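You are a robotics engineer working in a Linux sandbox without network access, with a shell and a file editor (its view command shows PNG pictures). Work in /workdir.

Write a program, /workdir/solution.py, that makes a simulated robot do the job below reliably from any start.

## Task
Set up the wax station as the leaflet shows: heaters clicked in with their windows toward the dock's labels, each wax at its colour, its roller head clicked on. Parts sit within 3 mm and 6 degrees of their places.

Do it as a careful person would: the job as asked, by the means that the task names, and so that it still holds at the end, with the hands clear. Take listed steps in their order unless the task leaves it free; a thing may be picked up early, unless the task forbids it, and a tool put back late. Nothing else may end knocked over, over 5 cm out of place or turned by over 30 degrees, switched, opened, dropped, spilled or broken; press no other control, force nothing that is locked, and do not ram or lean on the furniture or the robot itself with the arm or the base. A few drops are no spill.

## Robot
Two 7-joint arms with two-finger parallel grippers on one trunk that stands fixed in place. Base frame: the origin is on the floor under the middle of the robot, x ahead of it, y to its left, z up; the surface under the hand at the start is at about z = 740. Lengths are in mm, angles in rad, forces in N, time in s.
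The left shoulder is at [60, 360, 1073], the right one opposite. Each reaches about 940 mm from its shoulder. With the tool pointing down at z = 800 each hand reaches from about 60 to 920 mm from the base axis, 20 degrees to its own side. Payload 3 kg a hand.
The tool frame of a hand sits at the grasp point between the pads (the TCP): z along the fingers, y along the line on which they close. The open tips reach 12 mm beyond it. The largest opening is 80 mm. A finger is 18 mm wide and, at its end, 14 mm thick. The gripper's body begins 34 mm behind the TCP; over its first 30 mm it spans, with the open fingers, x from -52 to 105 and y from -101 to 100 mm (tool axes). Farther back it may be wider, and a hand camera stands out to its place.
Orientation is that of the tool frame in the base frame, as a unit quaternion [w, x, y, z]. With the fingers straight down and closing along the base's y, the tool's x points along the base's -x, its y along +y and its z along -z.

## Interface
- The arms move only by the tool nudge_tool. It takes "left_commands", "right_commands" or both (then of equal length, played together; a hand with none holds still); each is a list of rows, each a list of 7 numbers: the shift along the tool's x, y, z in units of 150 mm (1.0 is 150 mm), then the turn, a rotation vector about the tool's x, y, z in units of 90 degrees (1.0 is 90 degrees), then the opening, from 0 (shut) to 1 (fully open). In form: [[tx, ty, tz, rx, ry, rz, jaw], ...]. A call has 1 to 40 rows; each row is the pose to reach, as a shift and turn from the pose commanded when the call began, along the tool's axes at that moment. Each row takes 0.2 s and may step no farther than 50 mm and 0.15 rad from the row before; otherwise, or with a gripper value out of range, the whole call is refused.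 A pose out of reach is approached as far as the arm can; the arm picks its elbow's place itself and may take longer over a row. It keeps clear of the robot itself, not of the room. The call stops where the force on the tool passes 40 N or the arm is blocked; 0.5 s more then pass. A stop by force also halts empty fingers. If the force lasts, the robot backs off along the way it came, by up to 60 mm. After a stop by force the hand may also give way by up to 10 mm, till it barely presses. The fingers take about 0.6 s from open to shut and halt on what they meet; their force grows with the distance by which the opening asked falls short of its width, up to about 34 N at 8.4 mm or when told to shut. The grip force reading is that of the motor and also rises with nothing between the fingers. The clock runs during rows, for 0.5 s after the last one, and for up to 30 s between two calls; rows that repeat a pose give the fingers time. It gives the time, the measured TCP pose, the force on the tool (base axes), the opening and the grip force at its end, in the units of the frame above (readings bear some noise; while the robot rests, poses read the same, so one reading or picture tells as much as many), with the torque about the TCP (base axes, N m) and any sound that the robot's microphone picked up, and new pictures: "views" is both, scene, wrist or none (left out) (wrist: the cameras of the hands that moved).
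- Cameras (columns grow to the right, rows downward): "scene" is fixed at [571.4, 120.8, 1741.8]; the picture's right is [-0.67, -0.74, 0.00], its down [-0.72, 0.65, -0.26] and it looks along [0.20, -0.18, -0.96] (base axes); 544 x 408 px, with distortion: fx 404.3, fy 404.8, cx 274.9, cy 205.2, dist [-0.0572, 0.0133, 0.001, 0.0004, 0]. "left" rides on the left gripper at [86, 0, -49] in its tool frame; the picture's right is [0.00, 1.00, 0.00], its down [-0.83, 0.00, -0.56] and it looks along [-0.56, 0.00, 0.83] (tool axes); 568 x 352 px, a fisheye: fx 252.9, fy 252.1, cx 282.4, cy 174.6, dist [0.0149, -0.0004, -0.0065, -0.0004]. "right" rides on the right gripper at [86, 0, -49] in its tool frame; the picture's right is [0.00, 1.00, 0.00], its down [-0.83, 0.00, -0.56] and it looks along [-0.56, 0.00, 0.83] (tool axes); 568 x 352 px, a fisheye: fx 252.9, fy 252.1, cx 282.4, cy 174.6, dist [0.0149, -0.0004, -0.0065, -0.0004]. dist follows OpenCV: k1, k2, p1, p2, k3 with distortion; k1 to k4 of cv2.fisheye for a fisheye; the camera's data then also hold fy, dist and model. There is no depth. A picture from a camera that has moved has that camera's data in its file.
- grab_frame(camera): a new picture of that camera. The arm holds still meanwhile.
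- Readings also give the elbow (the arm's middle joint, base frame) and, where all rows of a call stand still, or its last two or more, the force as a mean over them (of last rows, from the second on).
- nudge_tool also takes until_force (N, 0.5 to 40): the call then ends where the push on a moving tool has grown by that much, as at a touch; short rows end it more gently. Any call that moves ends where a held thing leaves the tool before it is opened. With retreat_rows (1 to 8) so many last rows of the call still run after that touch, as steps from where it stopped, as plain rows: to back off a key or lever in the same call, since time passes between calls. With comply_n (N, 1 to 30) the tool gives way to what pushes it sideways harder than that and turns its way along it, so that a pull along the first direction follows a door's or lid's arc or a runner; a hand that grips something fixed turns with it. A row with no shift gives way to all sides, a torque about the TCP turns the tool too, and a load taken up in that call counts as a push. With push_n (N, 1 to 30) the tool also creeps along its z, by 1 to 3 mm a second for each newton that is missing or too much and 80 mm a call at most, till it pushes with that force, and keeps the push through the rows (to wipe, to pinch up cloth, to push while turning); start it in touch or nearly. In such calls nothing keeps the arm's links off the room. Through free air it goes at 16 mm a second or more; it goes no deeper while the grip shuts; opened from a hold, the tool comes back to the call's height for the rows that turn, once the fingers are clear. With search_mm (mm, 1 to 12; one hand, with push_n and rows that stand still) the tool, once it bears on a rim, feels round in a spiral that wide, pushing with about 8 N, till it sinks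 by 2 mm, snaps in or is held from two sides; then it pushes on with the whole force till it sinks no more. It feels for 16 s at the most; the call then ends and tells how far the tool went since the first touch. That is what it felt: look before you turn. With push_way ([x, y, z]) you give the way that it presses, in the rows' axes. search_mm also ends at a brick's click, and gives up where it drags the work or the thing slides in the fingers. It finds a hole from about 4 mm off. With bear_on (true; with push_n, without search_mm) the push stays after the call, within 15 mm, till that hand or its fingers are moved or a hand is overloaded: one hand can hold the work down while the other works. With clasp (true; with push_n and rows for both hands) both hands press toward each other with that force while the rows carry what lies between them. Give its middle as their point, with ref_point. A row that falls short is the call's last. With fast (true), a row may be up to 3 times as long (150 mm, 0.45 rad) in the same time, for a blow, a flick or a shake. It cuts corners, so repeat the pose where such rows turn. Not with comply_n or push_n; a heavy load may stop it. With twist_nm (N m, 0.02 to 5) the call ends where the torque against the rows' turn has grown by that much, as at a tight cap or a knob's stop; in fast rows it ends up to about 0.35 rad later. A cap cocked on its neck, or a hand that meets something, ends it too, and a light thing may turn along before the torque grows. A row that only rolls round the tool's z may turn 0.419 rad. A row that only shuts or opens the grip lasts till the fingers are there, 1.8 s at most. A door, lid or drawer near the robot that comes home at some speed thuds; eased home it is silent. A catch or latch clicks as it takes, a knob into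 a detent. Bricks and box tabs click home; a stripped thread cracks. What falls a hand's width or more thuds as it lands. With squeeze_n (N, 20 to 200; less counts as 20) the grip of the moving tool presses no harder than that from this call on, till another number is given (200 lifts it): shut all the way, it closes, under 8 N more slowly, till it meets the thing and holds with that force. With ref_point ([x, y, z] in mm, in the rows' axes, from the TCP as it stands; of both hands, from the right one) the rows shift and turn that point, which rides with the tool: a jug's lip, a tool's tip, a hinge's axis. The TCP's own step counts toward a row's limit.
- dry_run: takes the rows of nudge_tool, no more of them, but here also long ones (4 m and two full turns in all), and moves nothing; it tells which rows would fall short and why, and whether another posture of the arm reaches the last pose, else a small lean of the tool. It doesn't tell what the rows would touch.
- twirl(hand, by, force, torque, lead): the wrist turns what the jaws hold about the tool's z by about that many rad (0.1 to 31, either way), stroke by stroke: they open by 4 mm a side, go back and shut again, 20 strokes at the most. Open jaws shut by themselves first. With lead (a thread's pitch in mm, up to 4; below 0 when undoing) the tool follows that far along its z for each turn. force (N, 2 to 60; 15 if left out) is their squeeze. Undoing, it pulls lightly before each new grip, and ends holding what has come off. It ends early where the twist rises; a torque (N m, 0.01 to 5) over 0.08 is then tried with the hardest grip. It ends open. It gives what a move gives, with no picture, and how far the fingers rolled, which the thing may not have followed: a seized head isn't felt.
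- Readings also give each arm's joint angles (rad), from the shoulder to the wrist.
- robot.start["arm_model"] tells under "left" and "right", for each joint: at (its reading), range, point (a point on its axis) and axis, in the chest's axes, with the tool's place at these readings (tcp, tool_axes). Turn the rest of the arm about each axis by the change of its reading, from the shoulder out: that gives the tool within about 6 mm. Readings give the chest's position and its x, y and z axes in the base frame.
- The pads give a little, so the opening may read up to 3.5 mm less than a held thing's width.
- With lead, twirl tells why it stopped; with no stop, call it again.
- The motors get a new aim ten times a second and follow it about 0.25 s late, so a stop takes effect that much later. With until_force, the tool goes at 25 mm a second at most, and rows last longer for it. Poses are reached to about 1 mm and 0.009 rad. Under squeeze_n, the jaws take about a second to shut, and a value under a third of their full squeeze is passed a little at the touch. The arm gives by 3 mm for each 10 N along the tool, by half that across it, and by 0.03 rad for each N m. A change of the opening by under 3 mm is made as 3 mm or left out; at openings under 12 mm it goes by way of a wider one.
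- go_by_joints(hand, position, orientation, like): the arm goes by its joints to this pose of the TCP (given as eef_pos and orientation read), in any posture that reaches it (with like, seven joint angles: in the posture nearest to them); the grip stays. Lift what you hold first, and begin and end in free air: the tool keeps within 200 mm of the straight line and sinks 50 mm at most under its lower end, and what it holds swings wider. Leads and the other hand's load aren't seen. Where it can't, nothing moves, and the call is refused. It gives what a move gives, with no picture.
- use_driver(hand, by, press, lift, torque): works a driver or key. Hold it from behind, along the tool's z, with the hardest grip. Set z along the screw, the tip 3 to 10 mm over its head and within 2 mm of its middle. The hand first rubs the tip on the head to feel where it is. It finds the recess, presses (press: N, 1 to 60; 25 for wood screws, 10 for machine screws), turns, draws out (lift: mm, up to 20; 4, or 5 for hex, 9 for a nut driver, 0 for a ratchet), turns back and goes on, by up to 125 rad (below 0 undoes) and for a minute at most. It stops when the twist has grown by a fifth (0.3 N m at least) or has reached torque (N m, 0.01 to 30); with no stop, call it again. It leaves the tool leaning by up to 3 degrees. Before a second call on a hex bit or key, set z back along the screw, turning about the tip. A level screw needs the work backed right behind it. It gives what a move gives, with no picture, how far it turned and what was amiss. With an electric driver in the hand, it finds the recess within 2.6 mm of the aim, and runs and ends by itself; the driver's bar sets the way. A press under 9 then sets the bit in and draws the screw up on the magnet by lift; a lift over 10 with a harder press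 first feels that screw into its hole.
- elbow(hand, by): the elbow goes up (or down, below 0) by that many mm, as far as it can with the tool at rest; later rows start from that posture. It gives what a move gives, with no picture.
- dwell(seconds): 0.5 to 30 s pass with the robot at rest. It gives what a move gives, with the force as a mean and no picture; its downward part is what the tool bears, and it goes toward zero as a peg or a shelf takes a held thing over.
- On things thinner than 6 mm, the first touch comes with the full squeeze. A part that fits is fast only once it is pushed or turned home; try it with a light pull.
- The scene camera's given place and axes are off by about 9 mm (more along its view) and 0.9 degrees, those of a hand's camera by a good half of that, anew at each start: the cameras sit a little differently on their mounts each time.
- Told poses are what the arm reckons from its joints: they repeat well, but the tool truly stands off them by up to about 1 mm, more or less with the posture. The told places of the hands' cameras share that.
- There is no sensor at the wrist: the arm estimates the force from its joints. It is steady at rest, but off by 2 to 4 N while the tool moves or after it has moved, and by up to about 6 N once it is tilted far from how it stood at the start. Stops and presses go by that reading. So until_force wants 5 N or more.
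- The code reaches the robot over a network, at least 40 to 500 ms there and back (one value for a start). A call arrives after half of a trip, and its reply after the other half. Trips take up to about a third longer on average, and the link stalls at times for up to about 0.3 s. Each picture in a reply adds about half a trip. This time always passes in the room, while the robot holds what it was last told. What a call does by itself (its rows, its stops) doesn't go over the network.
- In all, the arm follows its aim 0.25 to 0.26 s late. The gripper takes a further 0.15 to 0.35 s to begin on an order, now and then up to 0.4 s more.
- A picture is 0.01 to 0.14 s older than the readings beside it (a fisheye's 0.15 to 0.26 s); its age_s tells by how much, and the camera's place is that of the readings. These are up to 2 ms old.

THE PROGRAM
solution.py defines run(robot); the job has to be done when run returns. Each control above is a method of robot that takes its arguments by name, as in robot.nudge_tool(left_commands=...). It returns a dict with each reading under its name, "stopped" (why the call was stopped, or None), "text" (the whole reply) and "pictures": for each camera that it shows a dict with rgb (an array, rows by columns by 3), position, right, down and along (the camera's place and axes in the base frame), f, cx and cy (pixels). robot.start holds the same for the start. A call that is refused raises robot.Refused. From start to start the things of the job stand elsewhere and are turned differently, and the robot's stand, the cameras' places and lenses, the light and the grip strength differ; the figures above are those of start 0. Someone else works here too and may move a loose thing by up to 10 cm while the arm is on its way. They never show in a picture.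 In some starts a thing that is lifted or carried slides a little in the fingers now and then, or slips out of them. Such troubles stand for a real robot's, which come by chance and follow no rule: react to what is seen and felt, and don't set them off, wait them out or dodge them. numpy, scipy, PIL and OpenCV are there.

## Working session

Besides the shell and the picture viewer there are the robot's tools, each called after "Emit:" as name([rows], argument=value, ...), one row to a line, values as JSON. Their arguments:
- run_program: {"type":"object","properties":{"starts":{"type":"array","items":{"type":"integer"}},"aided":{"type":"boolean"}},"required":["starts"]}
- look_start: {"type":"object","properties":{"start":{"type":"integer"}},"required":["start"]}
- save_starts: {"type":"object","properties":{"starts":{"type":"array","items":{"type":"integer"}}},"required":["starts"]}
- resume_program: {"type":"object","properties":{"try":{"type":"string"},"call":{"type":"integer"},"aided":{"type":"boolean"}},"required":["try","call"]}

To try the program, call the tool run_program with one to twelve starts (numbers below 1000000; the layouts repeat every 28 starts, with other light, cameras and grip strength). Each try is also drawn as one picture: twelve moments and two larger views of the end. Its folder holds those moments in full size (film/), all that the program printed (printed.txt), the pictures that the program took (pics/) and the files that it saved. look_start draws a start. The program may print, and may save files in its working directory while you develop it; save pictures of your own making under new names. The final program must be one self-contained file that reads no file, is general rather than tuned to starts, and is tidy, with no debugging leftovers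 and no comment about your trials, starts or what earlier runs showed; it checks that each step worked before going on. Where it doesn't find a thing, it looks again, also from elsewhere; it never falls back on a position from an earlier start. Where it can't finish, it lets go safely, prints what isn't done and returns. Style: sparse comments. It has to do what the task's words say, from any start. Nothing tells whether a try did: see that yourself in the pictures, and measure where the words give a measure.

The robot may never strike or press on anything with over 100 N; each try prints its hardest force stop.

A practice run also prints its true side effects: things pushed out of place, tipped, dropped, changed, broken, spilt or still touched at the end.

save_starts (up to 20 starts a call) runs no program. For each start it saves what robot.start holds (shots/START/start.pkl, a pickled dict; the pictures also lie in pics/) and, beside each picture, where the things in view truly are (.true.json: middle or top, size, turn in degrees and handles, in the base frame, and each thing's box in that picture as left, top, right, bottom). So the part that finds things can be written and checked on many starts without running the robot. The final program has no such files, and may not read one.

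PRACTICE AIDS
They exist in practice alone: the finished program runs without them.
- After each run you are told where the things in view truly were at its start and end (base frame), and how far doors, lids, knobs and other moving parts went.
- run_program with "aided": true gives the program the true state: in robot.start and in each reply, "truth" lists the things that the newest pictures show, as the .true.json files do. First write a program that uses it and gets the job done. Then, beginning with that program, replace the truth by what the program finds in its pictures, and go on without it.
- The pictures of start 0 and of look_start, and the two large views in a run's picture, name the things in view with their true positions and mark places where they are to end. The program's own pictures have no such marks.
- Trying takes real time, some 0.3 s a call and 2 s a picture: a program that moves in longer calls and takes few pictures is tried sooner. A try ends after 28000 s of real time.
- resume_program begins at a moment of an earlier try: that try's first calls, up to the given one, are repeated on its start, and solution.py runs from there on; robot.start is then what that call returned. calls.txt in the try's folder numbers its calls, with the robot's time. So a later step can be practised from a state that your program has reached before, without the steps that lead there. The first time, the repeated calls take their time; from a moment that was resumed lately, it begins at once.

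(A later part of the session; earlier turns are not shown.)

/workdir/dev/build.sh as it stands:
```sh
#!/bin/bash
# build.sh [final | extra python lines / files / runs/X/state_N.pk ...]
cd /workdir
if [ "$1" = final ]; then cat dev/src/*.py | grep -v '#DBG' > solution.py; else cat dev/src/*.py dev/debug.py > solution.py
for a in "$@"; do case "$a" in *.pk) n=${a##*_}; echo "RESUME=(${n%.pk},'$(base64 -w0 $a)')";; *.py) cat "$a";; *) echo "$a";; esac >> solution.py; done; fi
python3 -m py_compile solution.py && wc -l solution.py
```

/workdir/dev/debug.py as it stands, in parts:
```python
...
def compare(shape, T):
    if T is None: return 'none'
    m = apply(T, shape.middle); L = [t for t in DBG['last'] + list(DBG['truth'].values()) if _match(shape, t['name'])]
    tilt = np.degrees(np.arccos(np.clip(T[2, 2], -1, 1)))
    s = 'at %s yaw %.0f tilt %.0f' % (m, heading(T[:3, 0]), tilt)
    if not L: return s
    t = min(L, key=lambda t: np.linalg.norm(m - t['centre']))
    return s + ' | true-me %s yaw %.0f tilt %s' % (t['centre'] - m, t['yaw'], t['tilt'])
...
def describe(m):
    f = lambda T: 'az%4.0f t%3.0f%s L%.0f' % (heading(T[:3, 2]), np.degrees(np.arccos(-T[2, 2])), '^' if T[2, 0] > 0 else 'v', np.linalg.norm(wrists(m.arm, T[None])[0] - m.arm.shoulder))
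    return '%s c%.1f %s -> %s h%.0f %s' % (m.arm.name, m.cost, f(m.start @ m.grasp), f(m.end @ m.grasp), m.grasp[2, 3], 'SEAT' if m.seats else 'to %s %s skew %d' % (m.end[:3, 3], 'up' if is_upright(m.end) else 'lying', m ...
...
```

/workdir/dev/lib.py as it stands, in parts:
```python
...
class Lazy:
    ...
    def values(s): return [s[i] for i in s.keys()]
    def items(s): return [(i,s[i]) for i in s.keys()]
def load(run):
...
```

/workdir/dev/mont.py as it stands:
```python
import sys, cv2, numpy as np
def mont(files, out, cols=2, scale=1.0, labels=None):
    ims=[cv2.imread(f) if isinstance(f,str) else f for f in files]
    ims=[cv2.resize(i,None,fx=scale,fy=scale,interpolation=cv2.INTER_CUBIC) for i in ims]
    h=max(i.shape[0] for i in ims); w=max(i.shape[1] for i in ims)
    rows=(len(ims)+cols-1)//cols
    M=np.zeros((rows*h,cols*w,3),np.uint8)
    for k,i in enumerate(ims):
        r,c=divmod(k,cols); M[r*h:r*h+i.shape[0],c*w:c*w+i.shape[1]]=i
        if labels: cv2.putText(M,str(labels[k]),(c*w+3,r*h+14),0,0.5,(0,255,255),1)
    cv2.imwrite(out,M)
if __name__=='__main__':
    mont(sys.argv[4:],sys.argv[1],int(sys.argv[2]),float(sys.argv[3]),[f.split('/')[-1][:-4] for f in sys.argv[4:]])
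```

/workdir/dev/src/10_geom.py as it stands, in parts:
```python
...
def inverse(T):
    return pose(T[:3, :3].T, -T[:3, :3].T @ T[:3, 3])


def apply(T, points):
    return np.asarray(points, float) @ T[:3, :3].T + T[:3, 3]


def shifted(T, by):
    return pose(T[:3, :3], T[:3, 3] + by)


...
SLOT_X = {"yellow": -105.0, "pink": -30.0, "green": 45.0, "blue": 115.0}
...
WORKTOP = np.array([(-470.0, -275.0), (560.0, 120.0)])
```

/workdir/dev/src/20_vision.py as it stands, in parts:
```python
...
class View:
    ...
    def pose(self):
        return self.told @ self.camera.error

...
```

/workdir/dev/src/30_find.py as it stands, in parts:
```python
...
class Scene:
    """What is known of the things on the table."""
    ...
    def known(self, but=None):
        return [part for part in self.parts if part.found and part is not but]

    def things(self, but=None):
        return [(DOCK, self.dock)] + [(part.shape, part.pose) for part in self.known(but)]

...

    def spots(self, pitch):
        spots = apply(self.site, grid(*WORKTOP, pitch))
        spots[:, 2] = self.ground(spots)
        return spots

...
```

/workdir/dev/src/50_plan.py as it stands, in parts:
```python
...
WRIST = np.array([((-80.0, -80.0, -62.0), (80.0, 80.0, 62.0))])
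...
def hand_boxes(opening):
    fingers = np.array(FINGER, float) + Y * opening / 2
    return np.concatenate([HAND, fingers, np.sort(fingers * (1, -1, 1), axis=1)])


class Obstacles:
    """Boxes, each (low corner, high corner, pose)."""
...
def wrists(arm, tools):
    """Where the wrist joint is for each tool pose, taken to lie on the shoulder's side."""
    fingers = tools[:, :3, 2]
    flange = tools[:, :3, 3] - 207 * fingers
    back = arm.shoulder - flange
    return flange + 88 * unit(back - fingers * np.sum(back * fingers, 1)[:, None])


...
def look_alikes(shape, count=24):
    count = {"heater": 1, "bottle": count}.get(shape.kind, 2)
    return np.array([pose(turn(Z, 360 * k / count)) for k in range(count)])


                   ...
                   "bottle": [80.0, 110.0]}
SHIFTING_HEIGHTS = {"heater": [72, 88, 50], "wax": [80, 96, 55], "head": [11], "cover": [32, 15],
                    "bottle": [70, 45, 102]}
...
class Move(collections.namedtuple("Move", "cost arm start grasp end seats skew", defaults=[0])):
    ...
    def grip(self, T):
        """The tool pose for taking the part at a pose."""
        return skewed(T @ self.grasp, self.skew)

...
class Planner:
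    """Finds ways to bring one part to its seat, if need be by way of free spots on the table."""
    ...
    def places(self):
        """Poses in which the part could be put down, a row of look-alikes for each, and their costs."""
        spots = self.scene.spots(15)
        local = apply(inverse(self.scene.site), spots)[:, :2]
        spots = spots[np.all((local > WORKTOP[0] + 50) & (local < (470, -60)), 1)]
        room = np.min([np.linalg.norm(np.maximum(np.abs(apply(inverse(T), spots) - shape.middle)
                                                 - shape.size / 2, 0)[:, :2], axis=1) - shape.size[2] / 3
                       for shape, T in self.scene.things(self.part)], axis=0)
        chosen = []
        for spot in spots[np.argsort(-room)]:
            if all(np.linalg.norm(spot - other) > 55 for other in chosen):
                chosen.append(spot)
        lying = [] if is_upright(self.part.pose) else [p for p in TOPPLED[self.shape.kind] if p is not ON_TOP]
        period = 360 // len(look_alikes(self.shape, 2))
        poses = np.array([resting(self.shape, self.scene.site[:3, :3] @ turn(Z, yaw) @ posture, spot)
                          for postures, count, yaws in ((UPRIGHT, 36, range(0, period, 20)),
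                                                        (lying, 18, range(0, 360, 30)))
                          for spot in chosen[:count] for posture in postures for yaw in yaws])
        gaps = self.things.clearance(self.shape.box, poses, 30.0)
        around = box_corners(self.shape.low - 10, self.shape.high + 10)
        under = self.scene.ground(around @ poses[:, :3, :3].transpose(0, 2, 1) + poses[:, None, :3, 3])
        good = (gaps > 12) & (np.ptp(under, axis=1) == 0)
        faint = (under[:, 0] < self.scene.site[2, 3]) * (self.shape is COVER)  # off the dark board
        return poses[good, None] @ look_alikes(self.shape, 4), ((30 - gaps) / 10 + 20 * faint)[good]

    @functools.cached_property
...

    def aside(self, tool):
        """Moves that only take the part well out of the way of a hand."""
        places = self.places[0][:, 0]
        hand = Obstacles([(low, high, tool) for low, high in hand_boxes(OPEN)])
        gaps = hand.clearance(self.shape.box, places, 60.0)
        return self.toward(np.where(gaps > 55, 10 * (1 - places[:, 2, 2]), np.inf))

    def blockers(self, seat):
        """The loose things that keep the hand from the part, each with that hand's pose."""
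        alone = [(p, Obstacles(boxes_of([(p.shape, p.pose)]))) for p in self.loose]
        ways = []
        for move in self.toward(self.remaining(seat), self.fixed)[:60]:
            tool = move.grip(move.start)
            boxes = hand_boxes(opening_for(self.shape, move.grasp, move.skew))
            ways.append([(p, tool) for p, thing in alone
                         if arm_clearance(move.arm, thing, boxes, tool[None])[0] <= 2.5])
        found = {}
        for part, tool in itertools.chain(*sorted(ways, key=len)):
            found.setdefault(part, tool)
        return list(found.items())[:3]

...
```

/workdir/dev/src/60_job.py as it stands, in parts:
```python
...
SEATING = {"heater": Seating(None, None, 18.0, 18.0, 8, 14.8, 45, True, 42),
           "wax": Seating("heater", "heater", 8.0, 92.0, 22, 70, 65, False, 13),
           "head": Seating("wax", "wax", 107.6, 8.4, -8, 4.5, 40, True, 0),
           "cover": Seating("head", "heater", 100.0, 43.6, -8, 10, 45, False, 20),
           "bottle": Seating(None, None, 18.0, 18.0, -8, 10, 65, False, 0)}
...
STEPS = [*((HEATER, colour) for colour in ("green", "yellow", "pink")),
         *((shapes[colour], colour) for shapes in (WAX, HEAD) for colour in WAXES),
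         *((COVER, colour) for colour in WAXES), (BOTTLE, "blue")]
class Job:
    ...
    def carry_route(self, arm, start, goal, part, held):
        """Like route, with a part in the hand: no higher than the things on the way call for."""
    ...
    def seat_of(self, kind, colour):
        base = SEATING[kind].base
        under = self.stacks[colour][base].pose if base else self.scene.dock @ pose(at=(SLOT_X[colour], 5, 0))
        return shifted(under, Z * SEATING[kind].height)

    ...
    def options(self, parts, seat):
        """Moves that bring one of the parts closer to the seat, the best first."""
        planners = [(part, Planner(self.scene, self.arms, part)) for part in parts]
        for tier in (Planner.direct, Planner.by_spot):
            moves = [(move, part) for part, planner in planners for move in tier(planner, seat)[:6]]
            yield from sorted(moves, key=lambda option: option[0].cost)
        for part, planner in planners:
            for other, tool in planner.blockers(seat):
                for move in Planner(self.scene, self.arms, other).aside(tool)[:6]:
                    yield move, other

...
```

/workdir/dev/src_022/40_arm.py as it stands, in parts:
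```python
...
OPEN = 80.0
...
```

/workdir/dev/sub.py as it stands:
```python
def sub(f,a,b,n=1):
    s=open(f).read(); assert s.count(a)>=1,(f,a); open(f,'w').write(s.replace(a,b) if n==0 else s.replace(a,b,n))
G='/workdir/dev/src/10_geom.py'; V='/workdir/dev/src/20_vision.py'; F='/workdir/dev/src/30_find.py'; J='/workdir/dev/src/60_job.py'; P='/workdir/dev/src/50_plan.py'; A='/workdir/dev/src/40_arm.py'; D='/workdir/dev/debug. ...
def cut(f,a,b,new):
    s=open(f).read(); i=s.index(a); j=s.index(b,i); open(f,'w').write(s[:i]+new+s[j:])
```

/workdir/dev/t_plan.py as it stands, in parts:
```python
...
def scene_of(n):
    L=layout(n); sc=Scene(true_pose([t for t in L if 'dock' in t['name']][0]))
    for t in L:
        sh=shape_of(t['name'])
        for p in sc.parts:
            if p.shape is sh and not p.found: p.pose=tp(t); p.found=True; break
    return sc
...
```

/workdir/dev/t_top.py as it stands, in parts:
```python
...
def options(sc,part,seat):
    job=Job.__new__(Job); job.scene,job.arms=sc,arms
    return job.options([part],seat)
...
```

Emit:
resume_program(try="027_start383", call=393, aided=true)

```text
start 383: the program ran to its end; ended at 717 s after 24 calls; force stops 1, the hardest at 40 N; side effects: none; picture: runs/029_start383/film.png
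truly, at the start (base frame, mm): wax heater dock middle [855.0, 20.0, 766.0], turned -90.0 degrees; honey wax cartridge middle [737.0, -238.0, 806.0], turned -110.0 degrees; clear roller cover middle [735.0, 130.0, 772.0], turned -86.0 degrees; rose wax cartridge middle [855.0, -242.0, 806.0], turned -86.0 degrees; clear roller cover middle [735.0, 30.0, 772.0], turned -93.0 degrees; aloe wax cartridge middle [675.0, -230.0, 806.0], turned -81.0 degrees; clear roller cover middle [735.0, -70.0, 772.0], turned -83.0 degrees; after wax oil bottle middle [670.0, -140.0, 804.0], turned -90.0 degrees; roll-on heater middle [675.0, 275.0, 798.0], turned -82.0 degrees; yellow roller head middle [655.0, 60.0, 762.0], turned -85.0 degrees; roll-on heater middle [765.0, 263.0, 798.0], turned -95.0 degrees; pink roller head middle [655.0, -30.0, 762.0], turned -98.0 degrees; roll-on heater middle [855.0, 275.0, 798.0], turned -87.0 degrees; green roller head middle [655.0, 150.0, 762.0], turned -90.0 degrees; wax station board middle [770.0, 20.0, 744.0], turned -90.0 degrees
truly, at the end (base frame, mm): wax heater dock middle [855.0, 20.0, 766.0], turned -90.0 degrees; honey wax cartridge middle [860.0, 125.0, 832.0], turned -90.0 degrees; clear roller cover middle [861.0, 49.0, 890.0], turned -90.0 degrees; rose wax cartridge middle [860.0, 50.0, 832.0], turned -90.0 degrees; clear roller cover middle [861.0, 126.0, 890.0], turned -90.0 degrees; aloe wax cartridge middle [860.0, -26.0, 832.0], turned -89.0 degrees; clear roller cover middle [682.0, 20.0, 772.0], turned -90.0 degrees; after wax oil bottle middle [670.0, -140.0, 804.0], turned -90.0 degrees; roll-on heater middle [860.0, -25.0, 816.0], turned -89.0 degrees; yellow roller head middle [860.0, 125.0, 896.0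], turned -91.0 degrees; roll-on heater middle [860.0, 125.0, 816.0], turned -90.0 degrees; pink roller head middle [861.0, 49.0, 896.0], turned -90.0 degrees; roll-on heater middle [860.0, 50.0, 816.0], turned -90.0 degrees; green roller head middle [860.0, -26.0, 896.0], turned -90.0 degrees; wax station board middle [770.0, 20.0, 744.0], turned -90.0 degrees; wax station leaflet middle [1068.0, 27.0, 873.0], turned -92.0 degrees
start [682.0, 19.0, 802.0] -89.0 2 [ -0.3  -6.5 -15.8] opening 68.2 y axis [-0.  1. -0.]
none low 788.3 F 3.3 stopped in row 13 (right hand): the force on the tool change [682.0, 19.0, 802.0] -89.0 2 [ -0.3  -5.9 -15.6]
open low 788.4 F 4.1 None [682.0, 13.0, 802.0] -89.0 2 [ -0.5 -11.9 -15.7]
regrip low 788.3 F 1.4 None [682.0, 19.0, 802.0] -89.0 2 [ -0.2  -5.9 -15.8]
press low 788.4 F 4.2 None [682.0, 19.0, 800.0] -89.0 2 [ -0.2  -6.8 -15.9]
pressopen low 788.5 F 2.4 None [682.0, 20.0, 772.0] -90.0 0 [ -0.1  -5.  -46.4]
```

```bash
cd /workdir; grep "^    r" runs/029_start383/fine.txt | tail -6 | sed 's/ q \[[^]]*\]//' | sed "s/'push_way[^]]*\]//" | cut -c1-150; dev/build.sh dev/x_free.py "WAYS='pressopen pressopen deeper rock roll spin shake wait'.split()"
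```

```text
    r 2 {} jaw 68 -> [682.2  25.8 815.9] off [-0.1  0.3 -1.9] 0.3 F [1.3 1.8 0.3] op 68.0 705.8  
    r 13 {'until_force': 6} jaw 68 -> [682.2  25.6 788.5] off [-0.1  0.1 10.7] 0.2 F [0.6 0.3 1.2] op 68.0 709.0 stopped in row 12 (right hand): the f
    r 8 {'push_n': 12, , 'comply_n': 3} jaw 68 -> [681.9  25.1 787.2] off [-0.3 -0.5 -1.3] 1.6 F [-1.2  2.8  9.7] op 68.0 711.2  
    r 8 {'push_n': 12, , 'comply_n': 3} jaw 80 -> [681.6  23.7 785.1] off [-0.3 -1.4 -2.1] 1.6 F [ 3.   1.2 11.4] op 80.1 713.9  
    r 8 {'push_n': 3, , 'comply_n': 3} jaw 80 -> [679.3  23.6 778.5] off [-2.3 -0.1 -6.6] 0.7 F [-0.3  0.6  2.3] op 80.1 716.1  
    r 2 {} jaw 80 -> [682.1  25.  818.4] off [-0.2 -0.5  0.6] 0.6 F [-1.6  2.8  0.7] op 80.1 717.1  
2041 solution.py
```

Emit:
resume_program(try="027_start395", call=497, aided=true)

```text
start 395: the program ran to its end; ended at 996 s after 7 calls; force stops 1, the hardest at 62 N; side effects: wx honey on the floor; picture: runs/030_start395/film.png
truly, at the start (base frame, mm): wax heater dock middle [853.0, 18.0, 766.0], turned -92.0 degrees; honey wax cartridge middle [775.0, -288.0, 806.0], turned -102.0 degrees; clear roller cover middle [736.0, 131.0, 772.0], turned -88.0 degrees; rose wax cartridge middle [846.0, -244.0, 806.0], turned -88.0 degrees; clear roller cover middle [756.0, 57.0, 772.0], turned 118.0 degrees; aloe wax cartridge middle [616.0, -368.0, 752.0], turned -29.0 degrees; clear roller cover middle [739.0, -41.0, 772.0], turned -179.0 degrees; after wax oil bottle middle [664.0, -137.0, 804.0], turned -92.0 degrees; roll-on heater middle [680.0, 277.0, 798.0], turned -84.0 degrees; yellow roller head middle [654.0, 63.0, 762.0], turned -87.0 degrees; roll-on heater middle [770.0,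 263.0, 798.0], turned -97.0 degrees; pink roller head middle [652.0, -27.0, 762.0], turned -100.0 degrees; roll-on heater middle [860.0, 272.0, 798.0], turned -89.0 degrees; green roller head middle [657.0, 153.0, 762.0], turned -92.0 degrees; wax station board middle [768.0, 20.0, 744.0], turned -92.0 degrees
truly, at the end (base frame, mm): wax heater dock middle [853.0, 18.0, 766.0], turned -92.0 degrees; honey wax cartridge middle [426.0, -279.0, 12.0], turned 87.0 degrees; clear roller cover middle [736.0, 131.0, 772.0], turned -88.0 degrees; rose wax cartridge middle [859.0, 48.0, 832.0], turned -92.0 degrees; clear roller cover middle [756.0, 57.0, 772.0], turned 118.0 degrees; aloe wax cartridge middle [857.0, -28.0, 832.0], turned 88.0 degrees; clear roller cover middle [641.0, -32.0, 772.0], turned -110.0 degrees; after wax oil bottle middle [664.0, -137.0, 804.0], turned -92.0 degrees; roll-on heater middle [857.0, -28.0, 816.0], turned -92.0 degrees; yellow roller head middle [654.0, 63.0, 762.0], turned -87.0 degrees; roll-on heater middle [861.0, 122.0, 816.0], turned -91.0 degrees; pink roller head middle [859.0, 48.0, 896.0], turned -92.0 degrees; roll-on heater middle [859.0, 47.0, 816.0], turned -92.0 degrees; green roller head middle [857.0, -28.0, 896.0], turned -91.0 degrees; wax station board middle [768.0, 20.0, 744.0], turned -92.0 degrees; scrap tray middle [885.0, -375.0, 752.0], turned -90.0 degrees
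start [641.0, -34.0, 804.0] -110.0 5 [  6.6   1.6 -15.2] opening 43.0 y axis [-0.9  0.4  0. ]
pressopen low 789.3 F 2.5 None [641.0, -32.0, 772.0] -110.0 0 [  7.    4.1 -45.8]
```

```bash
cd /workdir; cat dev/t_top.py; sed -n '/^def load_state/,/^def /p' dev/lib.py
```

```text
exec(open('/workdir/dev/t_plan.py').read().split("if __name__")[0])
def options(sc,part,seat):
    job=Job.__new__(Job); job.scene,job.arms=sc,arms
    return job.options([part],seat)
def setup(n,step,rng):
    sc=scene_of(n); d=sc.dock; H={'heater':18,'wax':26,'head':133.6,'cover':118,'bottle':18}
    for k,(sh,c) in enumerate(STEPS[:step+1]):
        p=[p for p in sc.parts if p.shape is sh and not p.seated][0]; seat=d@pose(at=(SLOT_X[c],5,H[sh.kind]))
        if k<step: p.pose,p.seated=seat,True
    for _ in range(500):
        t=rng.uniform(0,0.8); spot=p.pose[:3,3]*(1-t)+t*(seat[:3,3]-X*50)+np.r_[rng.normal(0,30,2),0]
        spot[2]=sc.ground(spot); posts=TOPPLED[sh.kind]; k=rng.integers(len(posts))
        T=resting(sh,turn(Z,rng.uniform(0,360))@posts[k],spot)
        if Obstacles(boxes_of(sc.things(p))).clearance(np.array([(sh.low,sh.high)]),T[None])[0]>1 and spot[0]>610: break
    p.pose=T
    return sc,p,seat,k
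if __name__=='__main__':
  for seed in range(int(sys.argv[1]),int(sys.argv[2])):
    rng=np.random.default_rng(seed); n=rng.integers(28); step=rng.integers(13)
    sc,p,seat,k=setup(n,step,rng); t0=time.time(); out=[]; m0=apply(inverse(sc.dock),apply(p.pose,p.shape.middle))[:2]
    for hop in range(6):
        o=next(options(sc,p,seat),None)
        if o is None: out.append('NO PLAN'); break
        m,q=o; out.append('%s%s%.0f'%(m.arm.name[0],'' if q is p else '('+q.shape.kind+')',m.cost)+'s'*bool(m.skew)); q.pose=m.end
        if m.seats: break
    else: out.append('LOOP')
    print(seed,'L%d'%n,p.shape.kind,'post',k,m0.round(),' '.join(out),'%.0fs'%(time.time()-t0),flush=True)
def load_state(run):
    S,cams,V,T=load(run)
    f=sorted(glob.glob(f'/workdir/runs/{run}/state_*.pk'),key=lambda s:int(s.split('_')[-1][:-3]))[0]
    st=pickle.load(open(f,'rb')); cams['left'].error,cams['right'].error=st['cams']
    V.site=st['site']
    return V,st
def cmap(v):
```

```bash
cd /workdir; cp -r dev/src dev/src_027; cat > dev/t_risk.py <<'EOF'
exec(open('/workdir/dev/t_top.py').read().split("if __name__")[0])
from scipy.stats import norm
for a in sys.argv[3:]: exec(a)
H={'heater':18,'wax':26,'head':133.6,'cover':118,'bottle':18}
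tot=collections.Counter(); nm=0
for n in range(int(sys.argv[1]),int(sys.argv[2])):
    sc=scene_of(n); job=Job.__new__(Job); job.scene,job.arms=sc,arms; out=[]
    for sh,c in STEPS:
        seat=sc.dock@pose(at=(SLOT_X[c],5,H[sh.kind]))
        for hop in range(6):
            o=next(job.options([p for p in sc.parts if p.shape is sh and not p.seated],seat),None)
            if o is None: out.append('NOPLAN'); break
            m,q=o; held=inverse(m.grasp); start=shifted(m.grip(m.start),Z*25); nm+=1
            how=SEATING[sh.kind]
            goal=(shifted(m.end,Z*(how.entry+25)-sc.dock[:3,1]*how.look_from) if m.seats else shifted(m.end,Z*21))@m.grasp
            stops=job.carry_route(m.arm,start,goal,q,held); m.arm.tool=start
            path=[start]+m.arm.path(stops,25)[:14]
            P=np.array([apply(T@held,q.shape.middle) for T in path]); h=np.array([apply(T@held,q.shape.corners)[:,2].min()-745 for T in path])
            r=np.mean(norm.sf((P[:,0]-577)/(0.7*h+0.25*q.shape.size.max())))
            first=not getattr(q,'moved',False); q.moved=True; tot[q.shape.kind,'first' if first else 'again','seat' if m.seats else 'spot']+=r
            if not m.seats: out.append('%s>%.0f,%.0f'%(q.shape.kind[:3],*apply(m.end,q.shape.middle)[:2]))
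            q.pose=m.end
            if m.seats: q.seated=True; break
    if n%4==0 or 'NOPLAN' in out: print(n,' '.join(out),flush=True)
N=int(sys.argv[2])-int(sys.argv[1])
print('moves %.1f risk %.3f'%(nm/N,sum(tot.values())/N),{' '.join(k):round(float(v/N),3) for k,v in sorted(tot.items())})
EOF
export OMP_NUM_THREADS=1; (timeout 560 python3 dev/t_risk.py 0 14 > /tmp/r0.txt 2>&1 & timeout 560 python3 dev/t_risk.py 14 28 > /tmp/r1.txt 2>&1; wait); cat /tmp/r0.txt /tmp/r1.txt
```

```text
Traceback (most recent call last):
  File "/workdir/dev/t_risk.py", line 1, in <module>
    exec(open('/workdir/dev/t_top.py').read().split("if __name__")[0])
    ~~~~^^^^^^^^^^^^^^^^^^^^^^^^^^^^^^^^^^^^^^^^^^^^^^^^^^^^^^^^^^^^^^
  File "<string>", line 1
    exec(open('/workdir/dev/t_plan.py').read().split("
                                                     ^
SyntaxError: unterminated string literal (detected at line 1)
Traceback (most recent call last):
  File "/workdir/dev/t_risk.py", line 1, in <module>
    exec(open('/workdir/dev/t_top.py').read().split("if __name__")[0])
    ~~~~^^^^^^^^^^^^^^^^^^^^^^^^^^^^^^^^^^^^^^^^^^^^^^^^^^^^^^^^^^^^^^
  File "<string>", line 1
    exec(open('/workdir/dev/t_plan.py').read().split("
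                                                     ^
SyntaxError: unterminated string literal (detected at line 1)
```

```bash
cd /workdir; sed -i '1s/.*/exec(open("\/workdir\/dev\/t_plan.py").read().split("if __name__")[0])/' dev/t_risk.py; cat > dev/risk <<'EOF'
#!/bin/bash
export OMP_NUM_THREADS=1; cd /workdir
(timeout 560 python3 dev/t_risk.py 0 14 "$@" > /tmp/r0.txt 2>&1 & timeout 560 python3 dev/t_risk.py 14 28 "$@" > /tmp/r1.txt 2>&1; wait); cat /tmp/r0.txt /tmp/r1.txt | cut -c1-420
EOF
chmod +x dev/risk; time dev/risk
```

```text
0 wax>773,-66 wax>728,-426
4 wax>700,-20 wax>700,-20 cov>685,25
8 wax>700,70 wax>700,70 cov>640,-5 cov>685,25
12 wax>640,-260 cov>640,-20
moves 15.7 risk 0.546 {'bottle again seat': 0.0, 'bottle first seat': 0.019, 'bottle first spot': 0.001, 'cover again seat': 0.025, 'cover first seat': 0.035, 'cover first spot': 0.028, 'head first seat': 0.136, 'heater first seat': 0.085, 'wax again seat': 0.079, 'wax first seat': 0.066, 'wax first spot': 0.072}
16 wax>640,-260 wax>775,-20 cov>685,25
20 wax>640,-260 wax>700,10 cov>685,25
24 wax>643,217 wax>633,-383 cov>728,-55
moves 16.0 risk 0.638 {'bottle first seat': 0.022, 'cover again seat': 0.018, 'cover first seat': 0.04, 'cover first spot': 0.015, 'head first seat': 0.13, 'heater first seat': 0.084, 'wax again seat': 0.154, 'wax again spot': 0.014, 'wax first seat': 0.063, 'wax first spot': 0.097}
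real	1m7.587s
user	1m59.785s
sys	0m0.360s
```

```bash
cd /workdir; cat > /tmp/e.py <<'EOF'
exec(open('dev/sub.py').read())
sub(P,"""                       for shape, T in self.scene.things(self.part)], axis=0)
""","""                       for shape, T in self.scene.things(self.part)], axis=0)
        room = np.minimum(room, self.scene.from_edge(spots) - 80)
""")
sub(P,"""        return poses[good, None] @ look_alikes(self.shape, 4), ((30 - gaps) / 10 + 20 * faint)[good]
""","""        brink = np.maximum(150 - self.scene.from_edge(poses[:, :3, :3] @ self.shape.middle + poses[:, :3, 3]), 0)
        costs = (30 - gaps) / 10 + 20 * faint + (brink / 35) ** 2
        return poses[good, None] @ look_alikes(self.shape, 4), costs[good]
""")
sub(F,"""    def spots(self, pitch):
""","""    def from_edge(self, points):
        \"\"\"How far the points lie from the table's front edge.\"\"\"
        return apply(inverse(self.site), points)[..., 1] - WORKTOP[0, 1]

    def spots(self, pitch):
""")
sub(P,'"cover": [32, 15]','"cover": [38, 15]')
EOF
python3 /tmp/e.py; dev/risk
```

```text
0 wax>773,-66 wax>743,-426
4 wax>700,-20 wax>700,-20 cov>730,25
8 wax>700,70 wax>700,70 cov>730,205 cov>730,40
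12 wax>760,-35 cov>730,40
moves 15.7 risk 0.463 {'bottle again seat': 0.0, 'bottle first seat': 0.019, 'bottle first spot': 0.001, 'cover again seat': 0.022, 'cover first seat': 0.035, 'cover first spot': 0.019, 'head first seat': 0.136, 'heater first seat': 0.085, 'wax again seat': 0.033, 'wax first seat': 0.066, 'wax first spot': 0.047}
16 wax>775,-20 wax>775,-20 cov>730,25
20 wax>700,10 wax>700,10 cov>730,40
24 wax>718,185 wax>722,-400 cov>729,-40
moves 15.9 risk 0.482 {'bottle first seat': 0.022, 'cover again seat': 0.021, 'cover first seat': 0.04, 'cover first spot': 0.002, 'head first seat': 0.13, 'heater first seat': 0.084, 'wax again seat': 0.044, 'wax first seat': 0.063, 'wax first spot': 0.076}
```

```bash
cd /workdir; cat > /tmp/e.py <<'EOF'
exec(open('dev/sub.py').read())
sub(P,'''    def aside(self, tool):
        """Moves that only take the part well out of the way of a hand."""
        places = self.places[0][:, 0]
        hand = Obstacles([(low, high, tool) for low, high in hand_boxes(OPEN)])
''','''    def aside(self, blocked):
        """Moves that only take the part well out of the way of another move."""
        places, tool = self.places[0][:, 0], blocked.grip(blocked.start)
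        joint = pose(at=wrists(blocked.arm, tool[None])[0])
        hand = Obstacles([(*WRIST[0], joint), *((low, high, tool) for low, high in hand_boxes(OPEN))])
''')
sub(P,'''"""The loose things that keep the hand from the part, each with that hand's pose."""''','''"""The loose things that keep the hand from the part, each with the move that it blocks."""''')
sub(P,"ways.append([(p, tool) for p, thing in alone","ways.append([(p, move) for p, thing in alone")
sub(P,"""        for part, tool in itertools.chain(*sorted(ways, key=len)):
            found.setdefault(part, tool)
""","""        for part, move in itertools.chain(*sorted(ways, key=len)):
            found.setdefault(part, move)
""")
sub(J,"""            for other, tool in planner.blockers(seat):
                for move in Planner(self.scene, self.arms, other).aside(tool)[:6]:
""","""            for other, blocked in planner.blockers(seat):
                for move in Planner(self.scene, self.arms, other).aside(blocked)[:6]:
""")
EOF
python3 /tmp/e.py; awk '/===== wax pink/{p=1} /===== wax green/{exit} p' runs/027_start391/fine.txt | grep "CHECKP\|^plan\|dry run\|SETB\|NOTE\|^search" | cut -c1-135 | uniq | head -48
cat > dev/t_state.py <<'EOF'
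exec(open('/workdir/dev/t_plan.py').read().split("if __name__")[0])
st=pickle.load(open(sys.argv[1],'rb')); sc=Scene(st['site']); sc.dock=st['dock']
for p,d in zip(sc.parts,st['parts']): p.__dict__.update(d)
job=Job.__new__(Job); job.scene,job.arms=sc,arms
job.stacks={c:{k:sc.parts[i] for k,i in s.items()} for c,s in st['stacks'].items()}
part=[p for p in sc.parts if p.name==sys.argv[2]][0]; part.found=True
seat=job.seat_of(part.shape.kind,sys.argv[3])
print([(p.name[:9],apply(p.pose,p.shape.middle).round().tolist()) for p in sc.known() if not p.seated], compare(part.shape,part.pose))
for hop in range(8):
    o=next(job.options([part],seat),None)
    if o is None: print('NO PLAN'); break
    m,q=o; print(q.name,describe(m)); q.pose=m.end
    if m.seats: break
EOF
```

```text
  CHECKPOINT 200
plan rose wax right c2.4 az   4 t 35^ L619 -> az   0 t 35^ L641 h87 to [760.2  55.  748.4] up skew 0
SETBACK the rose wax slipped out
  CHECKPOINT 215
search rose wax 0.59 at [758.8  55.2 806.4] yaw 90 tilt 0
plan rose wax left c0.0 az   0 t 40^ L583 -> az   0 t 40^ L672 h90 SEAT
SETBACK the rose wax slipped out at [779.5  52.1 834.1]
SETBACK the rose wax slipped out
  CHECKPOINT 237
search rose wax 0.62 at [765.4 -22.9 775.2] yaw -137 tilt 90
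plan oil bottle left c1.4 az   0 t 45^ L616 -> az   0 t 45^ L685 h76 to [ 640.3 -260.   748.4] up skew 0
  CHECKPOINT 262
plan aloe wax right c0.8 az-158 t  5^ L580 -> az 100 t  5^ L542 h89 to [ 685.3 -335.   740.4] up skew 0
  CHECKPOINT 280
plan oil bottle right c1.9 az -60 t  5v L495 -> az -60 t  5v L487 h111 to [ 640.3 -440.   740.4] up skew 0
  CHECKPOINT 297
NOTE shove rose wax right [803.3 -88.5 802.2] [775.8 -40.8 802.2] [ 0.4  0.  -0.9]
SETBACK outside a move no way was found to bring a wax to its seat
  CHECKPOINT 303
search rose wax 0.49 at [762.  -17.3 775.1] yaw 6 tilt 91
plan aloe wax right c0.1 az  10 t  5v L521 -> az -70 t  5v L533 h89 to [ 685.3 -350.   740.4] up skew 0
  CHECKPOINT 330
plan aloe wax right c0.0 az  20 t  5v L522 -> az  40 t  5v L525 h89 to [ 685.3 -350.   740.4] up skew 0
  CHECKPOINT 347
plan aloe wax right c0.0 az  40 t  5v L525 -> az  40 t  5v L525 h89 to [ 685.3 -350.   740.4] up skew 0
  CHECKPOINT 364
plan aloe wax right c0.0 az  40 t  5v L525 -> az  40 t  5v L525 h89 to [ 685.3 -350.   740.4] up skew 0
  CHECKPOINT 381
plan aloe wax right c0.0 az  40 t  5v L525 -> az  40 t  5v L525 h89 to [ 685.3 -350.   740.4] up skew 0
  CHECKPOINT 398
plan aloe wax right c0.0 az  40 t  5v L525 -> az  40 t  5v L525 h89 to [ 685.3 -350.   740.4] up skew 0
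  CHECKPOINT 415
plan aloe wax right c0.0 az  40 t  5v L525 -> az  40 t  5v L525 h89 to [ 685.3 -350.   740.4] up skew 0
  CHECKPOINT 432
plan aloe wax right c0.0 az  40 t  5v L525 -> az  40 t  5v L525 h89 to [ 685.3 -350.   740.4] up skew 0
```

```bash
cd /workdir; wc -l dev/src/*; cat dev/build.sh
```

```text
  228 dev/src/10_geom.py
  303 dev/src/20_vision.py
  342 dev/src/30_find.py
  184 dev/src/40_arm.py
  324 dev/src/50_plan.py
  569 dev/src/60_job.py
 1950 total
#!/bin/bash
# build.sh [final | extra python lines / files / runs/X/state_N.pk ...]
cd /workdir
if [ "$1" = final ]; then cat dev/src/*.py | grep -v '#DBG' > solution.py; else cat dev/src/*.py dev/debug.py > solution.py
for a in "$@"; do case "$a" in *.pk) n=${a##*_}; echo "RESUME=(${n%.pk},'$(base64 -w0 $a)')";; *.py) cat "$a";; *) echo "$a";; esac >> solution.py; done; fi
python3 -m py_compile solution.py && wc -l solution.py
```

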